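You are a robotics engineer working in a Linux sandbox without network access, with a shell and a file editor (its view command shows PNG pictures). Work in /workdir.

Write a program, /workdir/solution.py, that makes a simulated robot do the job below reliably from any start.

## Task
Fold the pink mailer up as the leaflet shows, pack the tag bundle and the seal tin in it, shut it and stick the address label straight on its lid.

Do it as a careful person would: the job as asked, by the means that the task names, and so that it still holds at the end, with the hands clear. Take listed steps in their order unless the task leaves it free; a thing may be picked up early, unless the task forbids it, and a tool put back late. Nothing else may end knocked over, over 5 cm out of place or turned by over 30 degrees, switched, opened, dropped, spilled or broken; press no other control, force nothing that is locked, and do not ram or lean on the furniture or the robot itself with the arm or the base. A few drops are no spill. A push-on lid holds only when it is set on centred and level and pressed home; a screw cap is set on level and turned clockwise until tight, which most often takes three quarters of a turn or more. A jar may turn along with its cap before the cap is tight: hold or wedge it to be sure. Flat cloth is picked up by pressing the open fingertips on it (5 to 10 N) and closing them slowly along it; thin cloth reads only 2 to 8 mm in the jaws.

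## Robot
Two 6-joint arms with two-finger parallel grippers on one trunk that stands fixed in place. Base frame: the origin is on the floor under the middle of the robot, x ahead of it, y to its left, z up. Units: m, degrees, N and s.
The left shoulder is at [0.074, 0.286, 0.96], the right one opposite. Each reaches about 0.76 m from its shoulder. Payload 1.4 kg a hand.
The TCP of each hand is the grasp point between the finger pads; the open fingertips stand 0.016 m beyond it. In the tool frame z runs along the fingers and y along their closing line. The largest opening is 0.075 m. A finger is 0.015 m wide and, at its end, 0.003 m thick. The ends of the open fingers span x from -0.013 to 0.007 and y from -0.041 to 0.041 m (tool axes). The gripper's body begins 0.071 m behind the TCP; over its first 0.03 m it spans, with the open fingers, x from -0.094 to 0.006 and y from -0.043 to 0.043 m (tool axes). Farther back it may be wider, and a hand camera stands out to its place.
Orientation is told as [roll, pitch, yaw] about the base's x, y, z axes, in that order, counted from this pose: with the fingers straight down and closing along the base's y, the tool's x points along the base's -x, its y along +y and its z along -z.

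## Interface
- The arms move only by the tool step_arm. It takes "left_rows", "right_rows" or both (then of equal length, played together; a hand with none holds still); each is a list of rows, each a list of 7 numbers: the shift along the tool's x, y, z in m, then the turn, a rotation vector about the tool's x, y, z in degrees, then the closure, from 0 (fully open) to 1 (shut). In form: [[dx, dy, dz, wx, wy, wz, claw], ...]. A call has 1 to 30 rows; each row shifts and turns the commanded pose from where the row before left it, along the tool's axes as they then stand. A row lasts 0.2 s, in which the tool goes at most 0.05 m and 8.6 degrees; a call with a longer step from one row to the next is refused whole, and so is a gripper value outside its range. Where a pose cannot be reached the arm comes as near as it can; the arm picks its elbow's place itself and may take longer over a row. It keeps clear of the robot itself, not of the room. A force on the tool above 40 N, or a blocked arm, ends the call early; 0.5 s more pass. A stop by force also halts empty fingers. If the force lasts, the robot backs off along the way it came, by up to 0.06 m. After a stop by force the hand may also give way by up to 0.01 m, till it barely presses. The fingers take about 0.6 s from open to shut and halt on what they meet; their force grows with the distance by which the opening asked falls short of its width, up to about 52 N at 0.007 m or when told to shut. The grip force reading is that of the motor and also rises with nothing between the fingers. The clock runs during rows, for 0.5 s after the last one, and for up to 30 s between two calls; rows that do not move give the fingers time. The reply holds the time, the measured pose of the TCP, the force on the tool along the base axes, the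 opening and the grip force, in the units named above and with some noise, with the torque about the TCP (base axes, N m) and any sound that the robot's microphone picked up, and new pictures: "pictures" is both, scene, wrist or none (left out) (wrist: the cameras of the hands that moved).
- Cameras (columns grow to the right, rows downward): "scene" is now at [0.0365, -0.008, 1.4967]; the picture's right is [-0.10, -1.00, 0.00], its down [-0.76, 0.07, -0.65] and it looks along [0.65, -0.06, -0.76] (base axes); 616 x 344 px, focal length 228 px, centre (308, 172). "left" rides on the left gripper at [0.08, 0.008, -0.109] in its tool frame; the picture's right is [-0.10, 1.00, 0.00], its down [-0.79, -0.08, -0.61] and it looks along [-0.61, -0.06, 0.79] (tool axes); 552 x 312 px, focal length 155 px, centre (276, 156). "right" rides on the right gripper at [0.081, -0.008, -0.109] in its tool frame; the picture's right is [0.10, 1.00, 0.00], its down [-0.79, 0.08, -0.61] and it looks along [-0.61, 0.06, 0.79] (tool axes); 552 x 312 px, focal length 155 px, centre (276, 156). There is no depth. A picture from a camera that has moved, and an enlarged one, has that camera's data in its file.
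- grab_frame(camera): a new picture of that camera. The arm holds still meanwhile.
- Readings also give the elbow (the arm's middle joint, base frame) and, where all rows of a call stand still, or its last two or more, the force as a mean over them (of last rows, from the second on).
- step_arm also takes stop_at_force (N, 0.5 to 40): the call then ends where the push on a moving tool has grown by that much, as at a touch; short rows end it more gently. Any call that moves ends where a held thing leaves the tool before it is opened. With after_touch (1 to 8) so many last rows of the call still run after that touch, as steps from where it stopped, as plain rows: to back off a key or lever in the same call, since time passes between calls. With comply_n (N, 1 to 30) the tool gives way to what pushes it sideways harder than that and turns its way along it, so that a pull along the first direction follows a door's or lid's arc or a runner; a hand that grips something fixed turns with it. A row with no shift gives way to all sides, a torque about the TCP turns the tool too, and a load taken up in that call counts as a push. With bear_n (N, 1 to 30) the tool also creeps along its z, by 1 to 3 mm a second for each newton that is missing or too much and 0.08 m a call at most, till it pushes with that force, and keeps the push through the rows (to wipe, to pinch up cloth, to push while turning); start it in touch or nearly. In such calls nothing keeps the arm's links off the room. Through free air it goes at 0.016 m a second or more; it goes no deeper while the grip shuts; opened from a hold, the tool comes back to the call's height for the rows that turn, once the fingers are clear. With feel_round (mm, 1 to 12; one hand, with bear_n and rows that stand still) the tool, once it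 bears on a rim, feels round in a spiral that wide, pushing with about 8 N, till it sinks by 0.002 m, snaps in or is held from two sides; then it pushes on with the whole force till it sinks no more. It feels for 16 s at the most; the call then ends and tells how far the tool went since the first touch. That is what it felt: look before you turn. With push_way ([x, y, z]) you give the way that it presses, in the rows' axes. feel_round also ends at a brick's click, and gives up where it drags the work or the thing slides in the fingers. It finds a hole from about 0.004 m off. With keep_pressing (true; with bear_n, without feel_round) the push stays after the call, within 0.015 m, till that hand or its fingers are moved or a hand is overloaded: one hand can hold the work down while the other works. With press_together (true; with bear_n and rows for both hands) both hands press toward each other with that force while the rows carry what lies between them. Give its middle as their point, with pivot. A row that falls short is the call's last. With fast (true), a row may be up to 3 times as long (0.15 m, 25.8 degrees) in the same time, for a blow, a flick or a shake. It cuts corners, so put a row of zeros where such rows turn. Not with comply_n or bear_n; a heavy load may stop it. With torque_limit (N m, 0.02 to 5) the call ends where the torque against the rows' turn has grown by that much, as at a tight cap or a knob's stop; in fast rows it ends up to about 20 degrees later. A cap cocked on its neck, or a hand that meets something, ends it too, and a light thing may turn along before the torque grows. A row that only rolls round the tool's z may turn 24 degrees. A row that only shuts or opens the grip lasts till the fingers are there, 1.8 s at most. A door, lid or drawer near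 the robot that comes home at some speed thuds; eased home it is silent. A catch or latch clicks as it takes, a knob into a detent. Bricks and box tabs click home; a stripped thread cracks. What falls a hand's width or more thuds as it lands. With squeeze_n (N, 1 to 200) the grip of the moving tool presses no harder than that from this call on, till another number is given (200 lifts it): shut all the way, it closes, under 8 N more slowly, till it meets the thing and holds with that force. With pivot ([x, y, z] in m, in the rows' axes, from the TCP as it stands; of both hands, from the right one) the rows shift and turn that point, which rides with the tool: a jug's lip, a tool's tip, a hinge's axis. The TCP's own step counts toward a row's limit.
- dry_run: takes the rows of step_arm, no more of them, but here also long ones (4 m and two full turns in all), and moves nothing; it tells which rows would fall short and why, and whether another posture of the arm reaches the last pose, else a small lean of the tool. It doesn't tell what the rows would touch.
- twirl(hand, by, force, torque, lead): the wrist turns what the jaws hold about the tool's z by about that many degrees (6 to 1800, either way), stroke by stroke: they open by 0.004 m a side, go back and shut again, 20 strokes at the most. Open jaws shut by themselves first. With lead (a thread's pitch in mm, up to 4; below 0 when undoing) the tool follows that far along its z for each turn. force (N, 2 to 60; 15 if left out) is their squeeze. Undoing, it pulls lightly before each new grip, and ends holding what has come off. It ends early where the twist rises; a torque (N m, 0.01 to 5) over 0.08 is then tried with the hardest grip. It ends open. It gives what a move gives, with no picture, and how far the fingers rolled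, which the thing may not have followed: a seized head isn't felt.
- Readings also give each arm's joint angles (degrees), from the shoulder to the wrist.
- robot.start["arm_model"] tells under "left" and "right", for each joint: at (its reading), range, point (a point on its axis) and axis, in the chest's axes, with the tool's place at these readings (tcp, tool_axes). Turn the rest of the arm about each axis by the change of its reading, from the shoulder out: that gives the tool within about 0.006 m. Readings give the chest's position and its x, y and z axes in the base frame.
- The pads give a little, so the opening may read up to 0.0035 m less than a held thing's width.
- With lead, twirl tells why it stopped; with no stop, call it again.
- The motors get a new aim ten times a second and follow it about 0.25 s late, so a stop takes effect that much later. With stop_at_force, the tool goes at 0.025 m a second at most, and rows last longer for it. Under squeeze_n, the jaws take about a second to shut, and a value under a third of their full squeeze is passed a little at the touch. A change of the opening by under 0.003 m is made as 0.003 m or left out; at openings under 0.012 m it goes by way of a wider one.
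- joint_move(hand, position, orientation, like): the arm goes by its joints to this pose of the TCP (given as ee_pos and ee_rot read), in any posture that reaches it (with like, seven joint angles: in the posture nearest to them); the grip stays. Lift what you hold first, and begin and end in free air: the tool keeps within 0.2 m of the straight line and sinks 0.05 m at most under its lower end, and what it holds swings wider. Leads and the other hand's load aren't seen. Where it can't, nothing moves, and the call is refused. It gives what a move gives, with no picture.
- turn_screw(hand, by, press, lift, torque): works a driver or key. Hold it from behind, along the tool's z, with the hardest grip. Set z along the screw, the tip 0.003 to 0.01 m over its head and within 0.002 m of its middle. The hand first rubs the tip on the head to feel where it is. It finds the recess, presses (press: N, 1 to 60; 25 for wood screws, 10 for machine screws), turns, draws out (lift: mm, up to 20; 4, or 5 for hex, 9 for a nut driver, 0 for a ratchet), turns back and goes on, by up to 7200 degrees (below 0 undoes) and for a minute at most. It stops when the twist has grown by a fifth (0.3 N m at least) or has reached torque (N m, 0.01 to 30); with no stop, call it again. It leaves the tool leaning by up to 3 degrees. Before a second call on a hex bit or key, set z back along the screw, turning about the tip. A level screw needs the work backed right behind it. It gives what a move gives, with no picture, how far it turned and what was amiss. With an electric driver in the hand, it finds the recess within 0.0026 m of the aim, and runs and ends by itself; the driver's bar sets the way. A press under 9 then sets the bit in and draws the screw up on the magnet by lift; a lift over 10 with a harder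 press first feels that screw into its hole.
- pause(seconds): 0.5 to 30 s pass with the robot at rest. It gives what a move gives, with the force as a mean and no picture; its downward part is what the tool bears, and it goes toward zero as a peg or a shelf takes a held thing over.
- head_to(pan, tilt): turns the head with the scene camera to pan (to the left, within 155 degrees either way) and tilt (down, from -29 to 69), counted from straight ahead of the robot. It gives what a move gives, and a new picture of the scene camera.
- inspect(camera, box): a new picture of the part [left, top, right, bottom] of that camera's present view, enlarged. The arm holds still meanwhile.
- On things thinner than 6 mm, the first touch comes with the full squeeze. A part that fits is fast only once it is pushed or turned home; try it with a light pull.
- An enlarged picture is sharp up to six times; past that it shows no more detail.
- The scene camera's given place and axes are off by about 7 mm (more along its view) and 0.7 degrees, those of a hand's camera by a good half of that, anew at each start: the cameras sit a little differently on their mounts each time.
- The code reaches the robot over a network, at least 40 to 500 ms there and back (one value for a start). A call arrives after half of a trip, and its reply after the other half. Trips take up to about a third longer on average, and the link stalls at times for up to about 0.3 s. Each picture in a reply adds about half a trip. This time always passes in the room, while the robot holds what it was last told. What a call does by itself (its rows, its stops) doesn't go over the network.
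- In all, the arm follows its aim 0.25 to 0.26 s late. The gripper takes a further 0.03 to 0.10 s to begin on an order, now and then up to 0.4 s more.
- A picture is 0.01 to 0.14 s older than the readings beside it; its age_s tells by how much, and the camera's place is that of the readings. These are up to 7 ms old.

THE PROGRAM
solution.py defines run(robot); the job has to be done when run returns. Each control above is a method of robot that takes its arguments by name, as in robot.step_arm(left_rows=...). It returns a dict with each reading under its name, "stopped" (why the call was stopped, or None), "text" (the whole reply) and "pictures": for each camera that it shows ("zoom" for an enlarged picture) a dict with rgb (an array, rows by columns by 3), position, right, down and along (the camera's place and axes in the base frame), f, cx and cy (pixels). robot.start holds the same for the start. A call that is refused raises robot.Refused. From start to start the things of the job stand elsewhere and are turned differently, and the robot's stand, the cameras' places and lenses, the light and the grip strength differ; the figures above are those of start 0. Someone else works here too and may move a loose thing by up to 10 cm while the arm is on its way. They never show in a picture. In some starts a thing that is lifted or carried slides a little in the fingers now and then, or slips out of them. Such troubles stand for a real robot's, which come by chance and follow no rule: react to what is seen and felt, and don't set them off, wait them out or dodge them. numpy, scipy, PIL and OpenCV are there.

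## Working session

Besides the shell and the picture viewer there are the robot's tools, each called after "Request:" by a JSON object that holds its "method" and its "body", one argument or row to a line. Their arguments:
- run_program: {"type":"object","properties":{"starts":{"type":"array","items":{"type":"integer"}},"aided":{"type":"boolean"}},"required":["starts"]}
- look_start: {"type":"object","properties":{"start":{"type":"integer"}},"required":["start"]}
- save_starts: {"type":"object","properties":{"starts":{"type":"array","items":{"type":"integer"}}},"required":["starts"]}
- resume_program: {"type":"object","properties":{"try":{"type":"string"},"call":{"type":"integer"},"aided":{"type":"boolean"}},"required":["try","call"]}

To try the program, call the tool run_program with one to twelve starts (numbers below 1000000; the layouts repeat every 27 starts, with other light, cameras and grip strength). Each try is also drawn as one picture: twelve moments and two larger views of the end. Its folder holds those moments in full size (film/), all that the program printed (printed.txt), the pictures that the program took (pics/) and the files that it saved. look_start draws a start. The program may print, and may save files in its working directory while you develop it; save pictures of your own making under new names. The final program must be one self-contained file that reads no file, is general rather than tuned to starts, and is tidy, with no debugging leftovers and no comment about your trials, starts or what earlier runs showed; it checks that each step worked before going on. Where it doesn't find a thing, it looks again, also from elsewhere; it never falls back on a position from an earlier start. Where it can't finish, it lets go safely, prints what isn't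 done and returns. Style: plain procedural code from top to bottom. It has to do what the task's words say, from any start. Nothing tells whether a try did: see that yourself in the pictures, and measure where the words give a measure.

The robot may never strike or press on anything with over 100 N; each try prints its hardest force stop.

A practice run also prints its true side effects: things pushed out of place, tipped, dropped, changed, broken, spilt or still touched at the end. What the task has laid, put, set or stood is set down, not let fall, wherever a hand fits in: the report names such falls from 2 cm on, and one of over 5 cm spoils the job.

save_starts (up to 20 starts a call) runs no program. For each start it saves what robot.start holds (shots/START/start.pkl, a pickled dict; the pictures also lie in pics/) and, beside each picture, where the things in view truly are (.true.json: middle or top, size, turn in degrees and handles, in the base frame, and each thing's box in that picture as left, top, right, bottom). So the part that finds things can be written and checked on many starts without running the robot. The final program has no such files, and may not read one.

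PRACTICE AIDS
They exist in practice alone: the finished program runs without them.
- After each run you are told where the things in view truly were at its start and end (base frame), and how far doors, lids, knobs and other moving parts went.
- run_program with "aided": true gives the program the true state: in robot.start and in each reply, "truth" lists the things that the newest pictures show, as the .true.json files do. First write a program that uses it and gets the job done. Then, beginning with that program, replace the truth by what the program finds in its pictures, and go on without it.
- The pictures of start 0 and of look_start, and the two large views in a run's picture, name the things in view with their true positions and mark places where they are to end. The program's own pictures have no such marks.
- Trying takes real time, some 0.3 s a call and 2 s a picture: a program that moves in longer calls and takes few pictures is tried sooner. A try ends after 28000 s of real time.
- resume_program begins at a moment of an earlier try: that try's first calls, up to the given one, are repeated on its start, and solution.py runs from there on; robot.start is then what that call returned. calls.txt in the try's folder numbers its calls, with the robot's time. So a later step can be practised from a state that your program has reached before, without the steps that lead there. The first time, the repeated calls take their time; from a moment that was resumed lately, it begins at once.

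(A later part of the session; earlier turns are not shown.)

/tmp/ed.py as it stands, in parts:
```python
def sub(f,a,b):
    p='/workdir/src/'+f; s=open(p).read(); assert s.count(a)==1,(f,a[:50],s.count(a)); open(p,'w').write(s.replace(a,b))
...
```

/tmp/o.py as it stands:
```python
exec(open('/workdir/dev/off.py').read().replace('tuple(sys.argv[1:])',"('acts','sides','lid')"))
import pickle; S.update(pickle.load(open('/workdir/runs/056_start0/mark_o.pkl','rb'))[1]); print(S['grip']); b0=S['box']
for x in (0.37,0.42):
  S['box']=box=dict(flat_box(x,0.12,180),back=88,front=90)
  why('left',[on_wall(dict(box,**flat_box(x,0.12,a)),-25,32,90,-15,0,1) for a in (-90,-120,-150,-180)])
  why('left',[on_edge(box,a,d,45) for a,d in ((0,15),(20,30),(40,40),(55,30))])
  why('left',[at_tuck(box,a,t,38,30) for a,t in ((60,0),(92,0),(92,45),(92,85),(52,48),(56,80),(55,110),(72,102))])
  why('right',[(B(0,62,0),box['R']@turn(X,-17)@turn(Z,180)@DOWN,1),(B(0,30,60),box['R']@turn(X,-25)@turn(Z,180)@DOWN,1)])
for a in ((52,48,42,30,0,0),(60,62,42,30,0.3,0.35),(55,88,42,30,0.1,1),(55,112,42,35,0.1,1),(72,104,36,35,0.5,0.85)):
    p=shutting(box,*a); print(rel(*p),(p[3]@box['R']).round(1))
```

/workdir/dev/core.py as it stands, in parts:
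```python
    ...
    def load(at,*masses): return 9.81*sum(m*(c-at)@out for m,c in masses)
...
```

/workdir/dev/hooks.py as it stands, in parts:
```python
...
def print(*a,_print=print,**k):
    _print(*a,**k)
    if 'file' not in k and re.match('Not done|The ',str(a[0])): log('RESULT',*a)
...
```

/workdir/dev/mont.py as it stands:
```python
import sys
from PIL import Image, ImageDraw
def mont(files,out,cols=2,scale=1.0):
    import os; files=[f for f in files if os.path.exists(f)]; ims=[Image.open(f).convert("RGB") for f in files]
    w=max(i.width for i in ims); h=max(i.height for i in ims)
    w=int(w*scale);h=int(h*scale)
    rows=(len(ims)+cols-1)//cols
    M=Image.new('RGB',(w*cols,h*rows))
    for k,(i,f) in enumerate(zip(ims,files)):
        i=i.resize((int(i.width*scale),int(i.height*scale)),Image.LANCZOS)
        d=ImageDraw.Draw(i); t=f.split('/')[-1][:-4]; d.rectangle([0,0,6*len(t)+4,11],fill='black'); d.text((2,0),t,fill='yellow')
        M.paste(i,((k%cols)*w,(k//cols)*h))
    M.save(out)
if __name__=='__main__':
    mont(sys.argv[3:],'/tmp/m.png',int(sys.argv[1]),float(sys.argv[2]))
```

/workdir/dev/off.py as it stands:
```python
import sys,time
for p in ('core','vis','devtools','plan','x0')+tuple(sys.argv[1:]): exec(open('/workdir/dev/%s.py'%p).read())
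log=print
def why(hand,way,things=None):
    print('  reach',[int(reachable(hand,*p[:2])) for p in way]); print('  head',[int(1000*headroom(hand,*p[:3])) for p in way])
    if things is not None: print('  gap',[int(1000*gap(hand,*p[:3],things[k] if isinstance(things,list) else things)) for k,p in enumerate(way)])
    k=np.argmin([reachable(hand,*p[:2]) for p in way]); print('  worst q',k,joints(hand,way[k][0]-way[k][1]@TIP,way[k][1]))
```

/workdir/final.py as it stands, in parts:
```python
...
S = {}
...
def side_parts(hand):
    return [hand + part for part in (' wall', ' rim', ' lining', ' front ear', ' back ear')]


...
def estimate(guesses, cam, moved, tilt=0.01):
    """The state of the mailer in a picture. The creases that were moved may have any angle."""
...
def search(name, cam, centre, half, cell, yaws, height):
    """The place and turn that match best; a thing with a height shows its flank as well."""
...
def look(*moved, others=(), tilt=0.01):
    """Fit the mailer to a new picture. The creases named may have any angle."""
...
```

```bash
cd /workdir; grep -n "def close_side" -A110 src/i_fold.py | head -190
```

```text
332:def close_side(hand):
333-    s=-SIDE[hand]; other=OTHER[hand]; wall,rim=side_parts(hand)[:2]; set_lid(3,1)
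334-    for end in ('back','front') if S['box'][wall]<25 else (): set_ear(hand,end)
335-    start,end=side_station(hand); states=[lifted(start)]+side_ways(hand,start,end)[0]+[end]
336-    things=np.r_[sweep(hand,[raising(end,s,4)]+rolling(end,s)+locking(end,s)),S['room']]
337-    grip_wall(other,affordable(plan_side_grip(other,states,things) if S['locked'] else plan_grip(other,[-s*20,-s*30,-s*40],states,things),'hold the mailer',40))
338-    if S['box'][wall]<25: raise_side(hand,start,end)
339-    else: carry(other,[dict(S['box'],front=85),dict(end,front=85),end]); carry(other,[end],9)
340-    park(hand); look(wall,rim,others=[dict(S['box'],**{wall:3,rim:angle}) for angle in (0,45)])
341-    if S['box'][wall]<25:
342-        # An ear that stands out keeps the wall down, so that the rim bends instead.
343-        S['box'].update({ear:min(S['box'][ear],74) for ear in side_parts(hand)[3:] if S['box'][rim]>15}); raise RuntimeError('the side did not rise')
344-    if not S['locked']: push_upright(hand)
345-    lock_side(hand); park(hand); release(other); park(other)
346-    if wall not in S['locked'] and stays_closed(hand): mark_closed(hand)
347-def raise_walls():
348-    step('back',insist,'lift the lid',bent('back',17),lift_lid,moved=['back'])
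349-    step('half',insist,'raise the back wall',lambda:bent('back',42-0.7*min(0,S['box']['lid']))(),bend_back,[('tuck',-55,235),('lid',-68,212)],108,moved=['back'])
350-    step('front',insist,'raise the front wall',bent('front',30),raise_front,moved=['front','back'])
351-    step('over',insist,'stand the back wall up',bent('back',84),at_home,bend_back,[('lid',-66,toward_hinge)],152,moved=['back','lid'])
352-def fold_ears():
353-    for hand in ('right','left'): step('b'+hand,set_ear,hand,'back')
354-    step('lean',set_lid,-9,3)
355-    for hand in ('right','left'): step('f'+hand,set_ear,hand,'front')
356:def close_sides():
357-    for hand in HANDS: step('s'+hand,insist,'close the %s side'%hand,lambda:hand+' wall' in S['locked'],close_side,hand,moved=side_parts(hand)[:3])
```

```bash
cd /workdir; ls runs/110_start163/ | grep -E "^v(4[5-9]|5[0-9])" | head -30; grep -n "def look" -A32 src/*.py | head -120; grep -n "def insist" -A22 src/*.py; grep -n "def lock_side" -A32 src/i_fold.py
```

```text
v461_028_look.jpg
v476_029_look.jpg
v496_030_wrist.jpg
v497_031_lock.jpg
v500_032_wrist.jpg
v501_033_lock.jpg
v504_034_wrist.jpg
v505_035_lock.jpg
v509_036_wrist.jpg
v510_037_lock.jpg
v514_038_wrist.jpg
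v515_039_lock.jpg
v518_040_wrist.jpg
v519_041_lock.jpg
v522_042_wrist.jpg
v523_043_lock.jpg
v527_044_wrist.jpg
v528_045_lock.jpg
v538_046_look.jpg
v539_047_look.jpg
v546_048_look.jpg
v551_049_look.jpg
v567_050_look.jpg
v572_051_look.jpg
v587_052_look.jpg
v592_053_look.jpg
src/h_acts.py:2:def look(*moved,others=(),tilt=0.01):
src/h_acts.py-3-    """Fit the mailer to a new picture. The creases named may have any angle."""
src/h_acts.py-4-    guess=S['box']; others=[*others,*S.pop('maybe',())]; cam=snapshot(*middle_of(guess,S['head'])); box,quality=estimate([guess,*others],cam,moved,tilt)
src/h_acts.py-5-    log_if(quality['share']<0.65,'poor look %.2f'%quality['share'],true_text(box))
src/h_acts.py-6-    if quality['share']<0.65 and all(map(is_parked,HANDS)):
src/h_acts.py-7-        lost=quality['share']<(0.5 if S['locked'] else 0.62); near=find_mailer(guess,snapshot(),90 if S['seen'] else 180) if lost else box
src/h_acts.py-8-        others+=[slid(level(box),x,0,0) for x in (0,-0.02,0.02)[:1+2*lost]]+([] if S['locked'] else [tipped(level(guess),angle,back=angle) for angle in (15,30,45,60)]); cam=snapshot(*middle_of(near,S['head']))
src/h_acts.py-9-        box,quality=max([(box,quality),estimate([near,*others],cam,[*moved,*('back','lid','front')*lost],3)],key=lambda option:likeness(option[0],cam))
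src/h_acts.py-10-    # With its ears folded the front wall is hard to see, but by then its crease keeps it up.
src/h_acts.py-11-    if max(guess['left front ear'],guess['right front ear'])>58: box['front']=max(box['front'],46)
src/h_acts.py-12-    S['box']=box if tilt>1 or tilt_of(box)>8 else level(box); S['seen']=quality['share']>0.5
src/h_acts.py-13-    log_look(cam,[guess,*others],moved,tilt,quality)
src/h_acts.py-14-def check_mailer():
src/h_acts.py-15-    """Look past the arms, whether the mailer still lies where it did."""
src/h_acts.py-16-    before=S['box']; look()
src/h_acts.py-17-    if S['seen'] and not lies_near(before,0.015,7): raise RuntimeError('the mailer has moved')
src/h_acts.py-18-    S['box']=before
src/h_acts.py-19-def put_back(hand):
src/h_acts.py-20-    """Set what the hand carries down where it was taken."""
src/h_acts.py-21-    stance=S[hand]['load']; S[hand]['load']=None; tip,R=S[hand]['goal']
src/h_acts.py-22-    go(hand,(np.maximum(tip,(stance[0]+0.08)*Z-[1,1,0]),R,1)); travel(hand,lifted_by(stance,0.08,1),0.05); go(hand,lifted_by(stance,0.001,1),step=0.01,hold=1); go(hand,stance,hold=3)
src/h_acts.py-23-def succeeds(what,action,*arguments):
src/h_acts.py-24-    try: action(*arguments); return True
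src/h_acts.py-25-    except Exception as snag: print('While trying to %s: %s.'%(what,snag)); log('SNAG',what,':',snag); log_trace(snag); return False
src/h_acts.py-26-def open_up(hand):
src/h_acts.py-27-    arm=S[hand]; go(hand,(None,None,None))
src/h_acts.py-28-    if arm['load']: put_back(hand)
src/h_acts.py-29-    if arm['grip'] or opening(hand)>0.003: go(hand,(None,None,0.3 if arm['grip'] else closure(opening(hand)+0.018)),hold=3,squeeze_n=200)
src/h_acts.py-30-def withdraw(hand,outward):
src/h_acts.py-31-    """Draw the hand back and up, with this share of a step out to its own side, and park it."""
src/h_acts.py-32-    tip,R=S[hand]['goal']; ways=[lift*Z-R[:,2] for lift in (0,0.7,2)]+[2*Z,2*Z+X]
src/h_acts.py-33-    ends=[tip+0.06*unit(way+(outward+more)*SIDE[hand]*Y) for more in (0,0.3) for way in ways]
src/h_acts.py-34-    poses=[tip_pose(hand,np.clip(joints(hand,end,R),LOW+3,HIGH-3)) for end in ends]; S[hand]['grip']=None
--
src/j_pack.py:37:def lookouts():
src/j_pack.py-38-    """Stances from which the right hand looks down on the board, and at last in under the label."""
src/j_pack.py-39-    for ahead,count in ((0.06,3),(0.15,1)): yield from viewpoints('right',placed(S['label'],-ahead*Y-0.05*Z),count,14)
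src/j_pack.py-40-def overlook(wanted):
src/j_pack.py-41-    """Look at the board until the wanted thing has been seen; the views are kept."""
src/j_pack.py-42-    if is_parked('right'): note_label(snapshot(S['label']['p'],0.16),0.11)
src/j_pack.py-43-    S['views']=[]
src/j_pack.py-44-    for stance in lookouts():
src/j_pack.py-45-        travel('right',stance,0.04); cam=seen_by('right'); S['views'].append(cam); seen={'label':note_label(cam,0.03)}
src/j_pack.py-46-        seen.update({name:note_goods(name,cam) for name in GOODS if name not in S['packed']})
src/j_pack.py-47-        if seen['label'] and seen[wanted]: return True
src/j_pack.py-48-def standing_tags(centre,half):
src/j_pack.py-49-    """The tags on their edge or their end, clear of other things, if several views agree on it."""
src/j_pack.py-50-    options=[]
src/j_pack.py-51-    for lie in STANDING:
src/j_pack.py-52-        sights=[sight(lie,cam,centre,half) for cam in S['views']]
src/j_pack.py-53-        sights=[thing for thing in sights if thing['score']>0.5 and (on_board(thing['p']) or space(planar(thing['p'][None]))>0.02)]
src/j_pack.py-54-        for thing in sights:
src/j_pack.py-55-            scores=[other['score'] for other in sights if np.linalg.norm(other['p']-thing['p'])<0.03]
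src/j_pack.py-56-            if len(scores)>1: options.append((-sum(scores)-thing['score'],thing))
src/j_pack.py-57-    return cheapest(options)[1]
src/j_pack.py-58-def seek(name):
src/j_pack.py-59-    """Look for a thing on the board, then around it and on the way to the mailer, then in other lies."""
src/j_pack.py-60-    if overlook(name): return
src/j_pack.py-61-    park(); board=placed(S['label'],-0.1*Y)*[1,1,0]+DESK*Z; centres=[board,(board+S['box']['p'])/2,S['box']['p']]
src/j_pack.py-62-    for centre in centres:
src/j_pack.py-63-        cam=snapshot(centre,0.22); thing=sight(name,cam,centre,0.18)
src/j_pack.py-64-        if thing['score']>0.65: S['goods'][name]=thing; return
src/j_pack.py-65-        if centre is centres[1]: S['views'].append(cam)
src/j_pack.py-66-    for centre,half in [(S['goods'][name]['p'],0.045),(board,0.15),(centres[1],0.15)] if 'tag' in name and name in S['goods'] else ():
src/j_pack.py-67-        thing=standing_tags(centre,half)
src/j_pack.py-68-        if thing: S['goods'][name]=thing; return
src/j_pack.py-69-    raise RuntimeError('cannot find the '+name)
src/h_acts.py:46:def insist(what,done,action,*arguments,moved=(),tries=4):
src/h_acts.py-47-    for _ in range(tries):
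src/h_acts.py-48-        if done(): return
src/h_acts.py-49-        attempt(what,action,*arguments,moved=moved)
src/h_acts.py-50-    if not done(): raise RuntimeError('could not '+what)
src/h_acts.py-51-def in_turn(what,choices):
src/h_acts.py-52-    """The next of these choices each time, so that no try merely repeats the one before."""
src/h_acts.py-53-    S['turns'].append(what)
src/h_acts.py-54-    return choices[(S['turns'].count(what)-1)%len(choices)]
src/h_acts.py-55-def bent(name,least): return lambda:S['seen'] and S['box'][name]>least
src/h_acts.py-56-def set_flap(name,least,wish,action,moved):
src/h_acts.py-57-    """Fold a flap in to the least angle, and try twice more for the wished one."""
src/h_acts.py-58-    insist('fold the '+name,bent(name,least),at_home,action,name,moved=moved)
src/h_acts.py-59-    for _ in range(2):
src/h_acts.py-60-        if S['box'][name]<wish: attempt('fold the %s farther'%name,at_home,action,name,moved=moved)
src/h_acts.py-61-#= Holding the mailer
src/h_acts.py-62-def fingertips(claw):
src/h_acts.py-63-    half=CORNERS/[1,2,1]; apart=Y*(0.0015+0.0375*(1-claw))
src/h_acts.py-64-    return np.r_[half+apart,half-apart]
src/h_acts.py-65-def best_stance(hand,tips,axes,claw,things,extra=0):
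src/h_acts.py-66-    fine=reachable(hand,tips,axes)>2; tips,axes,extra=tips[fine],axes[fine],np.broadcast_to(extra,fine.shape)[fine]
src/h_acts.py-67-    if not fine.any(): return np.inf,None
src/h_acts.py-68-    back=tips-0.045*axes[:,:,2]; cost=trouble(hand,tips,axes,claw,thinned(things),0.022)+extra+1+axes[:,2,2]
315:def lock_side(hand):
316-    """Roll the lining over the ears and rock it until its tabs click into the base."""
317-    box=S['box']; S['heard']=''; entry,way=meeting(box,hand); travel(hand,entry[0]); go(hand,entry[1]); settle(hand); follow(hand,way,3); log_peek()
318-    for again in range(3):
319-        way=locking(box,-SIDE[hand],KNACKS[S[hand]['rounds']%len(KNACKS)]); S[hand]['rounds']+=1
320-        rise=[([stance[:3] for stance in way[4:0:-1]],0.008,0)] if again else []; rock=[(way[6:8],0.025,2),(way[8],0.025,3),(way[9],0.025,2)]
321-        for part,step,rest in [*rise,(way[0],0.008,12),(way[1:4],0.008,1),(way[4:6],0.002,3),*rock,*rock]:
322-            if 'click' not in S['heard']: go(hand,part,step=step,hold=rest); log_lock(hand,rest)
323-        if 'click' in S['heard']: break
324-    log('heard',S[hand]['rounds'],S['heard']); go(hand,(None,None,None),hold=2); log_peek(); box.update(dict.fromkeys(side_parts(hand),90),front=88,back=88)
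325-    if 'click' in S['heard']: mark_closed(hand)
326-    go(hand,(None,None,closure(opening(hand)+0.02)),hold=3); go(hand,(S[hand]['goal'][0]+[0,0.01*SIDE[hand],0.064],None,None))
327-def stays_closed(hand):
328-    """Whether a side that no hand holds stands closed; if its tabs are out, it springs open."""
329-    parts=side_parts(hand); sprung=dict(S['box'],**dict(zip(parts,(50,42,60,80,80))),front=88 if S['locked'] else 52)
330-    look(*parts[:3],others=[sprung]); wall,rim,lining=(S['box'][n] for n in parts[:3])
331-    return wall>80 and wall+rim+lining>255
332-def close_side(hand):
333-    s=-SIDE[hand]; other=OTHER[hand]; wall,rim=side_parts(hand)[:2]; set_lid(3,1)
334-    for end in ('back','front') if S['box'][wall]<25 else (): set_ear(hand,end)
335-    start,end=side_station(hand); states=[lifted(start)]+side_ways(hand,start,end)[0]+[end]
336-    things=np.r_[sweep(hand,[raising(end,s,4)]+rolling(end,s)+locking(end,s)),S['room']]
337-    grip_wall(other,affordable(plan_side_grip(other,states,things) if S['locked'] else plan_grip(other,[-s*20,-s*30,-s*40],states,things),'hold the mailer',40))
338-    if S['box'][wall]<25: raise_side(hand,start,end)
339-    else: carry(other,[dict(S['box'],front=85),dict(end,front=85),end]); carry(other,[end],9)
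340-    park(hand); look(wall,rim,others=[dict(S['box'],**{wall:3,rim:angle}) for angle in (0,45)])
341-    if S['box'][wall]<25:
342-        # An ear that stands out keeps the wall down, so that the rim bends instead.
343-        S['box'].update({ear:min(S['box'][ear],74) for ear in side_parts(hand)[3:] if S['box'][rim]>15}); raise RuntimeError('the side did not rise')
344-    if not S['locked']: push_upright(hand)
345-    lock_side(hand); park(hand); release(other); park(other)
346-    if wall not in S['locked'] and stays_closed(hand): mark_closed(hand)
347-def raise_walls():
```

```bash
cd /workdir; d=runs/110_start163; python3 dev/mont.py 3 0.8 $d/v476_029_look.jpg $d/v497_031_lock.jpg $d/v528_045_lock.jpg $d/v538_046_look.jpg $d/v546_048_look.jpg $d/v551_049_look.jpg; grep -n "def estimate" -A30 src/*.py | head -70
```

```text
src/d_see.py:105:def estimate(guesses,cam,moved,tilt=0.01):
src/d_see.py-106-    """The state of the mailer in a picture. The creases that were moved may have any angle."""
src/d_see.py-107-    guess=guesses[0]; free=sorted((n for n in CREASES if n not in S['locked'] and (n in moved or guess[n] or not n.endswith(('rim','lining')))),key=lambda n:n not in moved)
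src/d_see.py-108-    spreads=[0.02,0.02,5,tilt]+[0.01 if n not in free else 6 if n in moved else 3 for n in CREASES]; onward={'back':'lid','lid':'tuck'}
src/d_see.py-109-    def merit(box): return likeness(box,cam)-sum((0.1 if n in moved else 0.3 if guess[n] else 0.6)*abs(box[n]-guess[n])+max(0,min(0,guess[n])-box[n]-3) for n in free)
src/d_see.py-110-    def improved(box,names,step):
src/d_see.py-111-        for name in names:
src/d_see.py-112-            angles=np.arange(min(0,guess[name])-12,126,step) if name in moved else box[name]+step*np.array([-4,-3,-2,-1,1,2,3,4])
src/d_see.py-113-            box=scanned(box,name,angles,merit,onward.get(name) if box[name]>10 else None)
src/d_see.py-114-        box=max([box]+best_places(box,cam,0.02,(-6,-3,0,3,6))[:2],key=merit)
src/d_see.py-115-        return refined(box,cam,spreads,(8,5,3))
src/d_see.py-116-    rough=[improved(box,[n for n in free if n in moved or abs(guess[n])>12],6) for box in guesses+best_places(guess,cam,0.04,range(-18,19,3))[:1]]
src/d_see.py-117-    box,quality=max(rough,key=lambda option:merit(option[0]))
src/d_see.py-118-    for step in (6,3): box,quality=improved(box,free,step)
src/d_see.py-119-    return dict(box,**{n:0 for n in free if abs(box[n])<7 and (n!='lid' or box['back']<66)}),quality
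```

View /tmp/m.png

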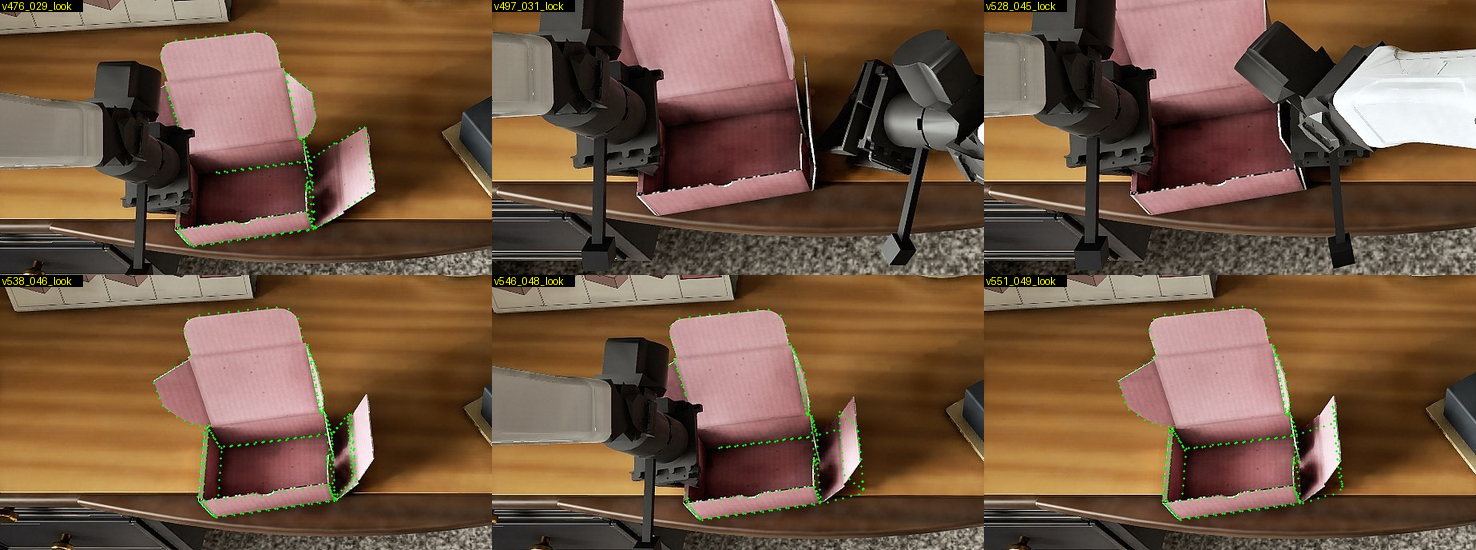

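```bash
cd /workdir; grep -n -iE "look|SNAG" runs/110_start163/printed.txt | tail -32 | cut -c1-230; ls runs/110_start163/look*.pkl | tail -14; grep -n "def log_look" -A14 -r src dev/*.py | head -30; sed -n 1,25p dev/o.py
```

```text
runs/110_start163/look546.pkl
runs/110_start163/look551.pkl
runs/110_start163/look567.pkl
runs/110_start163/look572.pkl
runs/110_start163/look587.pkl
runs/110_start163/look592.pkl
runs/110_start163/look608.pkl
runs/110_start163/look613.pkl
runs/110_start163/look629.pkl
runs/110_start163/look634.pkl
runs/110_start163/look650.pkl
runs/110_start163/look655.pkl
runs/110_start163/look670.pkl
runs/110_start163/look675.pkl
dev/hooks.py:55:def log_look(cam,guesses,ranges,tilt,quality):
dev/hooks.py-56-    b=S['box']; log('  look (%d %d %d t%d) %.2f'%(*(b['p'][:2]*1000).round(),round(heading(b['R'])),round(tilt_of(b)),quality['share']),true_text(b)); log_picture(cam,'look',b)
dev/hooks.py-57-    pickle.dump(dict(cam=light(cam),guesses=guesses,ranges=ranges,tilt=tilt,locked=set(S['locked']),truth=DEV['truth'],box=b),open('look%03d.pkl'%DEV['n'],'wb'))
dev/hooks.py-58-def log_peek(tag='peek'):
dev/hooks.py-59-    if DEV.get('peek',1): log_picture(snapshot(S['box']['p']+0.05*Z,0.15),tag)
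dev/hooks.py-60-def log_lag(hand,tag): log('    %s %s lag'%(tag,hand),(lag(hand)@S['box']['R']*1000).round().astype(int),'push %.1f'%np.linalg.norm(S[hand]['push']))
dev/hooks.py-61-def log_lock(hand,rest):
dev/hooks.py-62-    log('      lock',S[hand]['rounds'],'lag',(lag(hand)@S['box']['R']*1000).round().astype(int),'gap %.1f'%(1000*opening(hand)),'grip %.0f'%S['reply'][hand+'_grasp_force'])
dev/hooks.py-63-    if S[hand]['rounds']>1 and rest in (12,3) and 'click' not in S['heard']:
dev/hooks.py-64-        save(S['robot'].grab_frame(camera=hand)['pictures'][hand]['rgb'],'wrist'); log('        ',true_text()); log_picture(snapshot(S['box']['p']+0.05*Z,0.15),'lock')
dev/hooks.py-65-def log_survey(cam):
dev/hooks.py-66-    T=true_parts(); L=S['label']; t=T.get('address label'); log('survey label',L['p'][:2],round(heading(L['R'])),'%.2f'%L['score'],t and (t['centre'][:2],t['yaw']),'edge',S['edge'][0][1].round(3),S['edge'][1].round(3))
dev/hooks.py-67-    if S['left']['flaws'] is not USUAL_FLAWS:
dev/hooks.py-68-        im=np.array(cam['rgb']); z=snapshot(placed(L,np.array([0,-0.08,-0.04])),0.16); pickle.dump(dict(cam=light(cam),zoom=light(z),truth=DEV['truth'],box=S['box'],label=L),open('survey.pkl','wb'))
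dev/hooks.py-69-        for u in project(cam,S['room'][:,:3]): cv2.circle(im,tuple(np.round(u).astype(int)),1,(255,0,0),-1)
import sys,time,pickle,glob,json,os
from PIL import Image
for p in sorted(glob.glob('/workdir/src/*.py')): exec(compile(open(p).read(),p,'exec'))
np.set_printoptions(precision=3,suppress=True,linewidth=190)
log=print
def mark(*a): pass
def draw(box,cam,k=1):
    im=cv2.resize(np.ascontiguousarray(cam['rgb']),None,fx=k,fy=k,interpolation=cv2.INTER_CUBIC)
    for u in visible_borders(box,cam)[1]: cv2.circle(im,tuple(np.round((u+0.5)*k-0.5).astype(int)),1,(0,255,0),-1)
    return im
def sheet(ims,cols,path='/tmp/m.png',scale=1):
    ims=list(ims); ims+=[ims[0]*0]*(-len(ims)%cols); im=np.vstack([np.hstack(ims[k:k+cols]) for k in range(0,len(ims),cols)]); Image.fromarray(cv2.resize(im,None,fx=scale,fy=scale,interpolation=cv2.INTER_AREA)).save(path)
def why(hand,way,things=None):
    print('  reach',[int(reachable(hand,*p[:2])) for p in way]); print('  head',[int(1000*headroom(hand,*p[:3])) for p in way])
    if things is not None: print('  gap',[int(1000*gap(hand,*p[:3],things[k] if isinstance(things,list) else things)) for k,p in enumerate(way)])
    k=np.argmin([reachable(hand,*p[:2]) for p in way]); print('  worst q',k,joints(hand,way[k][0]-way[k][1]@TIP,way[k][1]))
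def log_if(*a): pass
def restore(f):
    n,tag,st=pickle.load(open(f,'rb')); S.update(st); S.setdefault('tried',[]); S.setdefault('refused',[]); [S[h].setdefault('plate',0.164) for h in HANDS]
def rel(p,R,*_): return '(%d,%d,%d l%d,%d x%d,%d,%d)'%(*((p-S['box']['p'])@S['box']['R']*1000),*(-R[:,2]@S['box']['R']*10)[:2].round(),*(R[:,0]@S['box']['R']*10).round())
def pic(f):
    j=json.load(open(f[:-4]+'.json')); j['rgb']=np.array(Image.open(f).convert('RGB')); return camera(j)
```

```bash
cd /workdir; cat > /tmp/t1.py <<'E'
exec(open('/workdir/dev/o.py').read())
from multiprocessing import Pool
def one(f):
    d=pickle.load(open(f,'rb')); S['locked']=d['locked']; S.setdefault('edge',None)
    parts=['right wall','right rim','right lining']; g=d['guesses']
    extra=[dict(g[0],**dict(zip(parts,a))) for a in ((50,10,0),(52,94,86))]
    out=[]
    for gs in (g,g+extra):
        t=time.time(); b,q=estimate(gs,d['cam'],[*d['ranges']],d['tilt']); out.append(([round(b[n]) for n in parts],round(q['share'],2),round(time.time()-t,1)))
    T=[t for t in (d['truth'] or []) if 'mailer' in t['name']]
    return f[-11:],d['ranges'],[round(g[0][n]) for n in parts],out
fs=[f for f in sorted(glob.glob('/workdir/runs/110_start163/look*.pkl')) if int(f[-7:-4])>=476][:12]
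with Pool(6) as p:
    for r in p.map(one,fs): print(r)
E
python3 /tmp/t1.py; grep -E "look \(|SNAG" runs/110_start163/*.txt runs/110_start163/*.log 2>/dev/null | tail -28 | cut -c1-250
```

```text
runs/110_start163/log.txt:[428]   look (387 149 -99 t0) 0.87 T(384 151 751 -99 t1)  front 90 back 74 lid ?/-21 RFE 89 RBE 85/88 RG 47 LFE 91 LBE 89 LW 42/46 LG ?/27
runs/110_start163/log.txt:[461]   look (389 149 -99 t0) 0.82 T(385 151 751 -99 t0)  lid -20 RFE ?/89 RBE ?/88 RG ?/47 LG 18/23
runs/110_start163/log.txt:[476]   look (382 232 -82 t0) 0.76 T(378 234 751 -81 t0)  lid -25 RFE 89 RBE 85/91 RW ?/44 RG ?/48 LG 18/27
runs/110_start163/log.txt:[538]   look (386 235 -82 t0) 0.70 T(382 237 751 -81 t0)  lid -24 RFE ?/93 RBE ?/90 RW ?/54 RR ?/96 RL ?/87 RG 74 LG 17/25
runs/110_start163/log.txt:[539]   look (386 235 -82 t0) 0.72 T(382 237 751 -81 t0)  lid -24 RFE ?/92 RBE ?/89 RW ?/54 RR ?/96 RL ?/87 RG 74 LG 17/25
runs/110_start163/log.txt:[546]   look (385 228 -82 t0) 0.67 T(381 231 751 -82 t0)  lid -24 RFE 89 RBE 85/91 RW ?/14 RR ?/8 RL ?/92 RG ?/74 LG 17/34
runs/110_start163/log.txt:[546] SNAG close the right side : the side did not rise
runs/110_start163/log.txt:[551]   look (385 229 -82 t0) 0.69 T(381 231 751 -82 t0)  lid -24 RFE ?/92 RBE ?/89 RW ?/20 RL ?/71 RG 74 LG 17/25
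runs/110_start163/log.txt:[567]   look (381 231 -82 t0) 0.67 T(377 234 751 -82 t0)  lid -24 RFE 89 RBE 85/89 RW ?/19 RR ?/12 RL ?/80 RG ?/75 LG 17/28
runs/110_start163/log.txt:[567] SNAG close the right side : the side did not rise
runs/110_start163/log.txt:[572]   look (381 232 -83 t0) 0.71 T(377 234 751 -82 t0)  lid -24 RFE ?/90 RBE ?/91 RW ?/14 RR ?/20 RL ?/88 RG 74 LG 17/26
runs/110_start163/log.txt:[587]   look (380 230 -82 t0) 0.67 T(376 232 751 -82 t0)  lid -24 RFE 89/93 RBE 85/91 RW ?/17 RL ?/91 RG ?/74 LG 17/26
runs/110_start163/log.txt:[587] SNAG close the right side : the side did not rise
runs/110_start163/log.txt:[592]   look (384 230 -82 t0) 0.71 T(381 232 751 -82 t0)  lid -23 RFE ?/93 RBE ?/89 RW ?/14 RL ?/107 RG 74 LG 17/26
runs/110_start163/log.txt:[592] SNAG close the sides : could not close the right side
runs/110_start163/log.txt:[608]   look (380 229 -82 t0) 0.67 T(376 231 751 -82 t0)  lid -23 RFE 89 RBE 85/91 RW ?/18 RL ?/98 RG ?/74 LG 17/26
runs/110_start163/log.txt:[608] SNAG close the right side : the side did not rise
runs/110_start163/log.txt:[613]   look (383 229 -82 t0) 0.68 T(379 231 751 -82 t0)  lid -23 RFE ?/92 RBE ?/88 RW ?/17 RL ?/103 RG 74 LG 17/25
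runs/110_start163/log.txt:[629]   look (382 230 -82 t0) 0.69 T(378 232 751 -81 t0)  lid -23 RFE 89 RBE 85/89 RW ?/17 RL ?/102 RG ?/74 LG 17/28
runs/110_start163/log.txt:[629] SNAG close the right side : the side did not rise
runs/110_start163/log.txt:[634]   look (384 230 -82 t0) 0.70 T(380 232 751 -81 t0)  lid -23 RFE ?/93 RBE ?/89 RW ?/11 RL ?/110 RG 74 LG 17/25
runs/110_start163/log.txt:[650]   look (380 228 -82 t0) 0.69 T(376 231 751 -82 t0)  lid -23 RFE 89 RBE 85/91 RW ?/17 RL ?/94 RG ?/74 LG 17/28
runs/110_start163/log.txt:[650] SNAG close the right side : the side did not rise
runs/110_start163/log.txt:[655]   look (382 229 -83 t0) 0.68 T(378 231 751 -82 t0)  lid -23 RFE ?/91 RBE ?/90 RW ?/13 RL ?/104 RG 74 LG 17/26
runs/110_start163/log.txt:[670]   look (382 230 -82 t0) 0.68 T(378 233 751 -81 t0)  lid -23 RFE 89 RBE 85/90 RW ?/16 RL ?/95 RG ?/74 LG 17/29
runs/110_start163/log.txt:[670] SNAG close the right side : the side did not rise
runs/110_start163/log.txt:[675]   look (384 231 -82 t0) 0.70 T(380 233 751 -81 t0)  lid -23 RFE ?/91 RBE ?/90 RW ?/16 RL ?/101 RG 74 LG 17/26
runs/110_start163/log.txt:[675] SNAG close the sides : could not close the right sidemultiprocessing.pool.RemoteTraceback: 
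"""
Traceback (most recent call last):
  File "/tmp/t1.py", line 9, in one
    t=time.time(); b,q=estimate(gs,d['cam'],[*d['ranges']],d['tilt']); out.append(([round(b[n]) for n in parts],round(q['share'],2),round(time.time()-t,1)))
                       ~~~~~~~~^^^^^^^^^^^^^^^^^^^^^^^^^^^^^^^^^^^^^^
  File "/workdir/src/d_see.py", line 116, in estimate
    rough=[improved(box,[n for n in free if n in moved or abs(guess[n])>12],6) for box in guesses+best_places(guess,cam,0.04,range(-18,19,3))[:1]]
                                                                                                  ~~~~~~~~~~~^^^^^^^^^^^^^^^^^^^^^^^^^^^^^^^^
  File "/workdir/src/d_see.py", line 89, in best_places
    worth=cv2.resize(cam['worth'],None,fx=0.25,fy=0.25,interpolation=cv2.INTER_AREA); middle=box['p']+0.03*Z
                     ~~~^^^^^^^^^
KeyError: 'worth'
"""

The above exception was the direct cause of the following exception:

Traceback (most recent call last):
  File "/tmp/t1.py", line 14, in <module>
    for r in p.map(one,fs): print(r)
             ~~~~~^^^^^^^^
KeyError: 'worth'
```

```bash
cd /workdir; grep -n "worth" src/*.py | cut -c1-200 | head; grep -n "def snapshot" -A10 src/*.py; grep -n "def light" -A3 dev/hooks.py; grep -n "def attempt" -A12 src/h_acts.py; grep -n "def meeting" -A16 src/i_fold.py
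```

```text
src/d_see.py:30:    return dict(cam,pink=pink,wood=wood,magenta=magenta,edges=blur(edges,0.8),wide_edges=blur(edges,2)*1.5,worth=(pink-0.25-0.75*wood)*(1-robot),hidden=cv2.dilate(robot,np.ones((7,7)))
src/d_see.py:60:    return length@(np.minimum(edge_strength(cam['wide_edges'],uv,normal),0.7)-0.22)+0.12*cv2.sumElems(silhouette(frames(box),cam)*cam['worth'])[0]
src/d_see.py:89:    worth=cv2.resize(cam['worth'],None,fx=0.25,fy=0.25,interpolation=cv2.INTER_AREA); middle=box['p']+0.03*Z
src/d_see.py:91:    padded=np.pad(worth,pad); shifts=np.dstack(np.meshgrid(*[np.arange(-pad,pad+1)]*2))@np.linalg.inv(per_metre); far=np.linalg.norm(shifts,axis=2)>reach; found=[]
src/g_room.py:94:def snapshot(centre=None,half=0.):
src/g_room.py-95-    """A picture of the head camera: all of it, or enlarged to what lies within half of centre."""
src/g_room.py-96-    if centre is None: picture=S['robot'].grab_frame(camera='scene')['pictures']['scene']
src/g_room.py-97-    else: picture=enlarged(centre,half)
src/g_room.py-98-    cam=shifted(camera(picture),*S['head flaw'])
src/g_room.py-99-    return prepared(dict(cam,robot=robot_in(cam)))
src/g_room.py-100-def robot_in(cam):
src/g_room.py-101-    """A generous mask of where the arms and their mounting plate show in a picture."""
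src/g_room.py-102-    mask=np.zeros(cam['rgb'].shape[:2],'u1'); cv2.fillConvexPoly(mask,project(cam,block((60,160),(-450,450),[865])[[0,1,3,2]]).astype('i4'),1)
src/g_room.py-103-    for hand in HANDS:
src/g_room.py-104-        balls=shape(hand,*where(hand),S[hand]['claw']); sizes=cam['f']*(balls[:,3]*1.4+0.016)/np.maximum((balls[:,:3]-cam['p'])@cam['R'][:,2],0.1)
48:def light(cam): return {k:cam[k] for k in ('p','R','f','centre','rgb','robot') if k in cam}
49-def log_picture(cam,tag,box=None):
50-    im=np.array(cam['rgb'])
51-    if box:
41:def attempt(what,action,*arguments,moved=()):
42-    """Act, step back and look."""
43-    log('==',what)
44-    if not (succeeds(what,action,*arguments) and succeeds('step back',park)): let_go()
45-    look(*moved)
46-def insist(what,done,action,*arguments,moved=(),tries=4):
47-    for _ in range(tries):
48-        if done(): return
49-        attempt(what,action,*arguments,moved=moved)
50-    if not done(): raise RuntimeError('could not '+what)
51-def in_turn(what,choices):
52-    """The next of these choices each time, so that no try merely repeats the one before."""
53-    S['turns'].append(what)
307:def meeting(box,hand):
308-    """The way from outside a half raised side to where its lining lies over the ears."""
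309-    s=-SIDE[hand]
310-    if box[hand+' rim']+box[hand+' lining']>40: way=[straddle(box,s,np.array([x,26])-70*direction(-55),55,70,(push,0)) for x,push in ((135,0),(105,-1),(88,-2))]+rolling(box,s)[2:]
311-    else: way=[raising(box,s,k) for k in range(int(np.clip(box[hand+' wall']/13-1.7,0,4)),7)]+rolling(box,s)
312-    return [drawn_back(way[0],0.05),way[0][:3]],way[1:]
313-def mark_closed(hand):
314-    S['box'].update(dict.fromkeys(side_parts(hand),90),front=88,back=88); S['locked']|={'front','back',*side_parts(hand)}
315-def lock_side(hand):
316-    """Roll the lining over the ears and rock it until its tabs click into the base."""
317-    box=S['box']; S['heard']=''; entry,way=meeting(box,hand); travel(hand,entry[0]); go(hand,entry[1]); settle(hand); follow(hand,way,3); log_peek()
318-    for again in range(3):
319-        way=locking(box,-SIDE[hand],KNACKS[S[hand]['rounds']%len(KNACKS)]); S[hand]['rounds']+=1
320-        rise=[([stance[:3] for stance in way[4:0:-1]],0.008,0)] if again else []; rock=[(way[6:8],0.025,2),(way[8],0.025,3),(way[9],0.025,2)]
321-        for part,step,rest in [*rise,(way[0],0.008,12),(way[1:4],0.008,1),(way[4:6],0.002,3),*rock,*rock]:
322-            if 'click' not in S['heard']: go(hand,part,step=step,hold=rest); log_lock(hand,rest)
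323-        if 'click' in S['heard']: break
```

```bash
cd /workdir; sed -i "s/d=pickle.load(open(f,'rb'));/d=pickle.load(open(f,'rb')); d['cam']=prepared(d['cam']);/" /tmp/t1.py; python3 /tmp/t1.py 2>&1 | tail -14; grep -n "maybe" src/*.py | cut -c1-220
```

```text
('look476.pkl', ('right wall', 'right rim'), [50, 0, 0], [([44, 0, 0], 0.76, 6.0), ([44, 0, 0], 0.76, 7.7)])
('look538.pkl', ('right wall', 'right rim', 'right lining'), [90, 90, 90], [([54, 96, 87], 0.7, 6.4), ([54, 9, 0], 0.74, 8.0)])
('look539.pkl', ('right wall', 'right rim', 'right lining'), [54, 96, 87], [([54, 96, 87], 0.72, 4.8), ([54, 0, 0], 0.77, 7.5)])
('look546.pkl', ('right wall', 'right rim'), [54, 96, 87], [([14, 8, 92], 0.67, 6.5), ([53, 9, 0], 0.73, 8.1)])
('look551.pkl', ('right wall', 'right rim', 'right lining'), [14, 8, 92], [([20, 0, 71], 0.69, 5.3), ([54, 9, 0], 0.73, 6.9)])
('look567.pkl', ('right wall', 'right rim'), [50, 0, 71], [([19, 12, 80], 0.67, 6.4), ([54, 8, 0], 0.72, 7.8)])
('look572.pkl', ('right wall', 'right rim', 'right lining'), [19, 12, 80], [([14, 20, 88], 0.71, 5.0), ([55, 8, 0], 0.75, 6.8)])
('look587.pkl', ('right wall', 'right rim'), [50, 20, 88], [([17, 0, 91], 0.67, 6.3), ([54, 7, 0], 0.72, 6.9)])
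('look592.pkl', ('right wall', 'right rim', 'right lining'), [17, 0, 91], [([14, 0, 107], 0.71, 5.2), ([54, 0, 0], 0.77, 6.3)])
('look608.pkl', ('right wall', 'right rim'), [50, 0, 107], [([18, 0, 98], 0.67, 6.1), ([54, 8, 0], 0.73, 5.7)])
('look613.pkl', ('right wall', 'right rim', 'right lining'), [18, 0, 98], [([17, 0, 103], 0.68, 4.9), ([54, 9, 0], 0.74, 6.1)])
('look629.pkl', ('right wall', 'right rim'), [50, 0, 103], [([17, 0, 102], 0.69, 6.2), ([54, 8, 0], 0.77, 5.3)])
src/h_acts.py:4:    guess=S['box']; others=[*others,*S.pop('maybe',())]; cam=snapshot(*middle_of(guess,S['head'])); box,quality=estimate([guess,*others],cam,moved,tilt)
src/i_fold.py:76:    stroke(*pushing,8); back_off('right'); S['maybe']=[box]; S['box']=states[-1]
src/i_fold.py:179:    enter('left',plan); S['maybe']=[flat]; S['box']=states[-1]
src/k_shut.py:24:    S['wings in doubt']=True; S['maybe']=[dict(S['box'],lid=angle) for angle in (0,20)]; S['box'].update({hand+' wing':80 for hand in HANDS})
src/k_shut.py:31:    S['box']=dict(box,lid=55); look('lid',others=[box]); box=S['box']; S['maybe']=[dict(box)]
src/k_shut.py:66:    back_off('left',0.07); back_off('right',0.08); S['maybe']=[dict(box)]; box.update(lid=90,tuck=89)
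```

```bash
cd /workdir; grep -n "def set_lid" -B22 -A10 src/i_fold.py | cut -c1-260; grep -h "look (" runs/10[5-9]_*/log.txt runs/110*/log.txt | wc -l; python3 - <<'E'
import glob,re
for f in sorted(glob.glob('/workdir/runs/10[0-9]_*/log.txt')+glob.glob('/workdir/runs/110*/log.txt')+glob.glob('/workdir/runs/9[0-9]_*/log.txt')):
    L=open(f).read().split('\n'); last=''
    out=[]
    for l in L:
        if 'look (' in l: last=l
        m=re.search(r'== close the (left|right) side',l)
        if m:
            g=re.search(r' %sG (\S+)'%m.group(1)[0].upper(),last); lid=re.search(r' lid (\S+)',last)
            w=g.group(1).split('/')[-1] if g else '0'
            out.append((m.group(1)[0],int(w),lid and lid.group(1).split('/')[-1]))
    if any(w>33 for _,w,_ in out): print(f[14:27],out)
E
```

```text
223-    """A grip on a back ear by which the back wall can be kept upright."""
224-    name=hand+' back ear'; box=S['box']; near=np.r_[raised(card(box,all_but(name))),S['room']]; things=thinned(things); options=[]
225-    for lean,roll in [(lean,roll) for lean in (25,32,39,46,53) for roll in (90,-90)]:
226-        grip=grip_at(upright,name,(spot(upright,name,-112*SIDE[hand],84),upright['R']@turn(X,lean)@turn(Z,roll)@DOWN))
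227-        options.append((2*worst(hand,entry_of(box,grip,back=84),near,0.018)+worst(hand,[gripping(upright,grip)],things)+lean/60,grip))
228-    return cheapest(options)
229-def extra_lean():
230-    """How much farther the lid has to lean back because a wing beside an open side is bent inward."""
231-    return np.clip(1.5*max(S['box'][hand+' wing']*(hand+' wall' not in S['locked']) for hand in HANDS)-39,0,18)
232-def lean_lid_back():
233-    """Bend the lid away from the tray, so that its wings cannot catch the rising sides."""
234-    box=S['box']; upright=dict(box,back=90); states=[dict(upright,lid=angle) for angle in np.linspace(box['lid']+8,-54-extra_lean(),5)]; options=[]
235-    for hand,other in OTHER.items():
236-        if S['locked']: cost,grip=plan_grip(other,[-20,20],[box],np.r_[raised(card(states[0],branch('lid'))),S['room']])
237-        else: cost,grip=plan_ear_grip(other,upright,np.r_[raised(card(states[0],all_but(other+' back ear'))),S['room']])
238-        spots=[('lid',-SIDE[hand]*x,y) for x in (-35,-10,25,55) for y in (205,180)]
239-        more,plan=plan_push(hand,'lid',spots,states,[0,0.1,0.16,0.16,0.16],1,-1,sweep(other,[gripping(upright,grip)])); options.append((cost+more+6*S[hand]['leans'],(hand,other,grip,plan)))
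240-    hand,other,grip,plan=affordable(cheapest(options),'lean the lid back',50); S[hand]['leans']+=1
241-    take(other,grip,entry_of(box,grip,back=84)); carry(other,[upright],4); carry(other,[upright],8)
242-    # Heeling the hand presses the tray's far side down too, so that the tray cannot swivel.
243-    tip,R=S[other]['goal']; go(other,(tip,turn(box['R'][:,1],5*SIDE[other])@R,1,-10*Z))
244-    enter(hand,plan); bend(hand,plan,1.5); S['box'].update(back=86,lid=-22); park(hand); go(other,(tip,R,1,-5*Z)); release(other)
245:def set_lid(most,tries):
246-    for _ in range(tries):
247-        if S['box']['lid']+extra_lean()>most: attempt('lean the lid back',at_home,lean_lid_back,moved=['back','lid'])
248-#= The side walls
249-def direction(angle): return np.array([np.cos(np.radians(angle)),np.sin(np.radians(angle))])
250-def straddle(box,s,upper,lean,width,push,y=-11):
251-    """Jaws across side s, given by the upper or inner fingertip's (x, z) and their width in mm."""
252-    middle=upper+direction(-lean)*width/2
253-    return spot(box,'base',s*middle[0],y,middle[1]),box['R']@turn(Y,s*lean)@turn(X,29)@turn(Z,90)@DOWN,closure(width/1000),box['R']@[s*push[0],0,push[1]]
254-def raising(box,s,k):
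255-    """The k-th of seven stances that lift a side from underneath."""
1625
110_start163/ [('l', 28, '-23'), ('r', 47, '-20'), ('r', 74, '-24'), ('r', 74, '-24'), ('r', 74, '-24'), ('r', 74, '-23'), ('r', 74, '-23'), ('r', 74, '-23'), ('r', 74, '-23')]
```

```bash
cd /workdir; python3 - <<'E'
exec(open('/workdir/dev/ed.py').read())
sub('i_fold.py',"""    parts=side_parts(hand); sprung=dict(S['box'],**dict(zip(parts,(50,42,60,80,80))),front=88 if S['locked'] else 52)
    look(*parts[:3],others=[sprung]); wall""","""    parts=side_parts(hand); front=88 if S['locked'] else 52
    sprung=[dict(S['box'],**dict(zip(parts,(50,*roll,80,80))),front=front) for roll in ((42,60),(10,0))]
    look(*parts[:3],others=sprung); wall""")
E
sed -n 327,333p src/i_fold.py; python3 dev/tidy.py /workdir/final.py; python3 dev/names.py final.py; cp final.py solution.py; cp final.py /tmp/final_C.py; cp -r src /tmp/src_111; diff /tmp/final_B.py final.py; python3 -c "import solution; print('ok')"
```

```text
def stays_closed(hand):
    """Whether a side that no hand holds stands closed; if its tabs are out, it springs open."""
    parts=side_parts(hand); front=88 if S['locked'] else 52
    sprung=[dict(S['box'],**dict(zip(parts,(50,*roll,80,80))),front=front) for roll in ((42,60),(10,0))]
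    look(*parts[:3],others=sprung); wall,rim,lining=(S['box'][n] for n in parts[:3])
    return wall>80 and wall+rim+lining>255
def close_side(hand):
4464 lines; 0 too long
unused ['_', 'panel_points', 'run']
3276,3279c3276,3281
<     sprung = dict(
<         S['box'], **dict(zip(parts, (50, 42, 60, 80, 80))), front=88 if S['locked'] else 52
<     )
<     look(*parts[:3], others=[sprung])
---
>     front = 88 if S['locked'] else 52
>     sprung = [
>         dict(S['box'], **dict(zip(parts, (50, *roll, 80, 80))), front=front)
>         for roll in ((42, 60), (10, 0))
>     ]
>     look(*parts[:3], others=sprung)
ok
```

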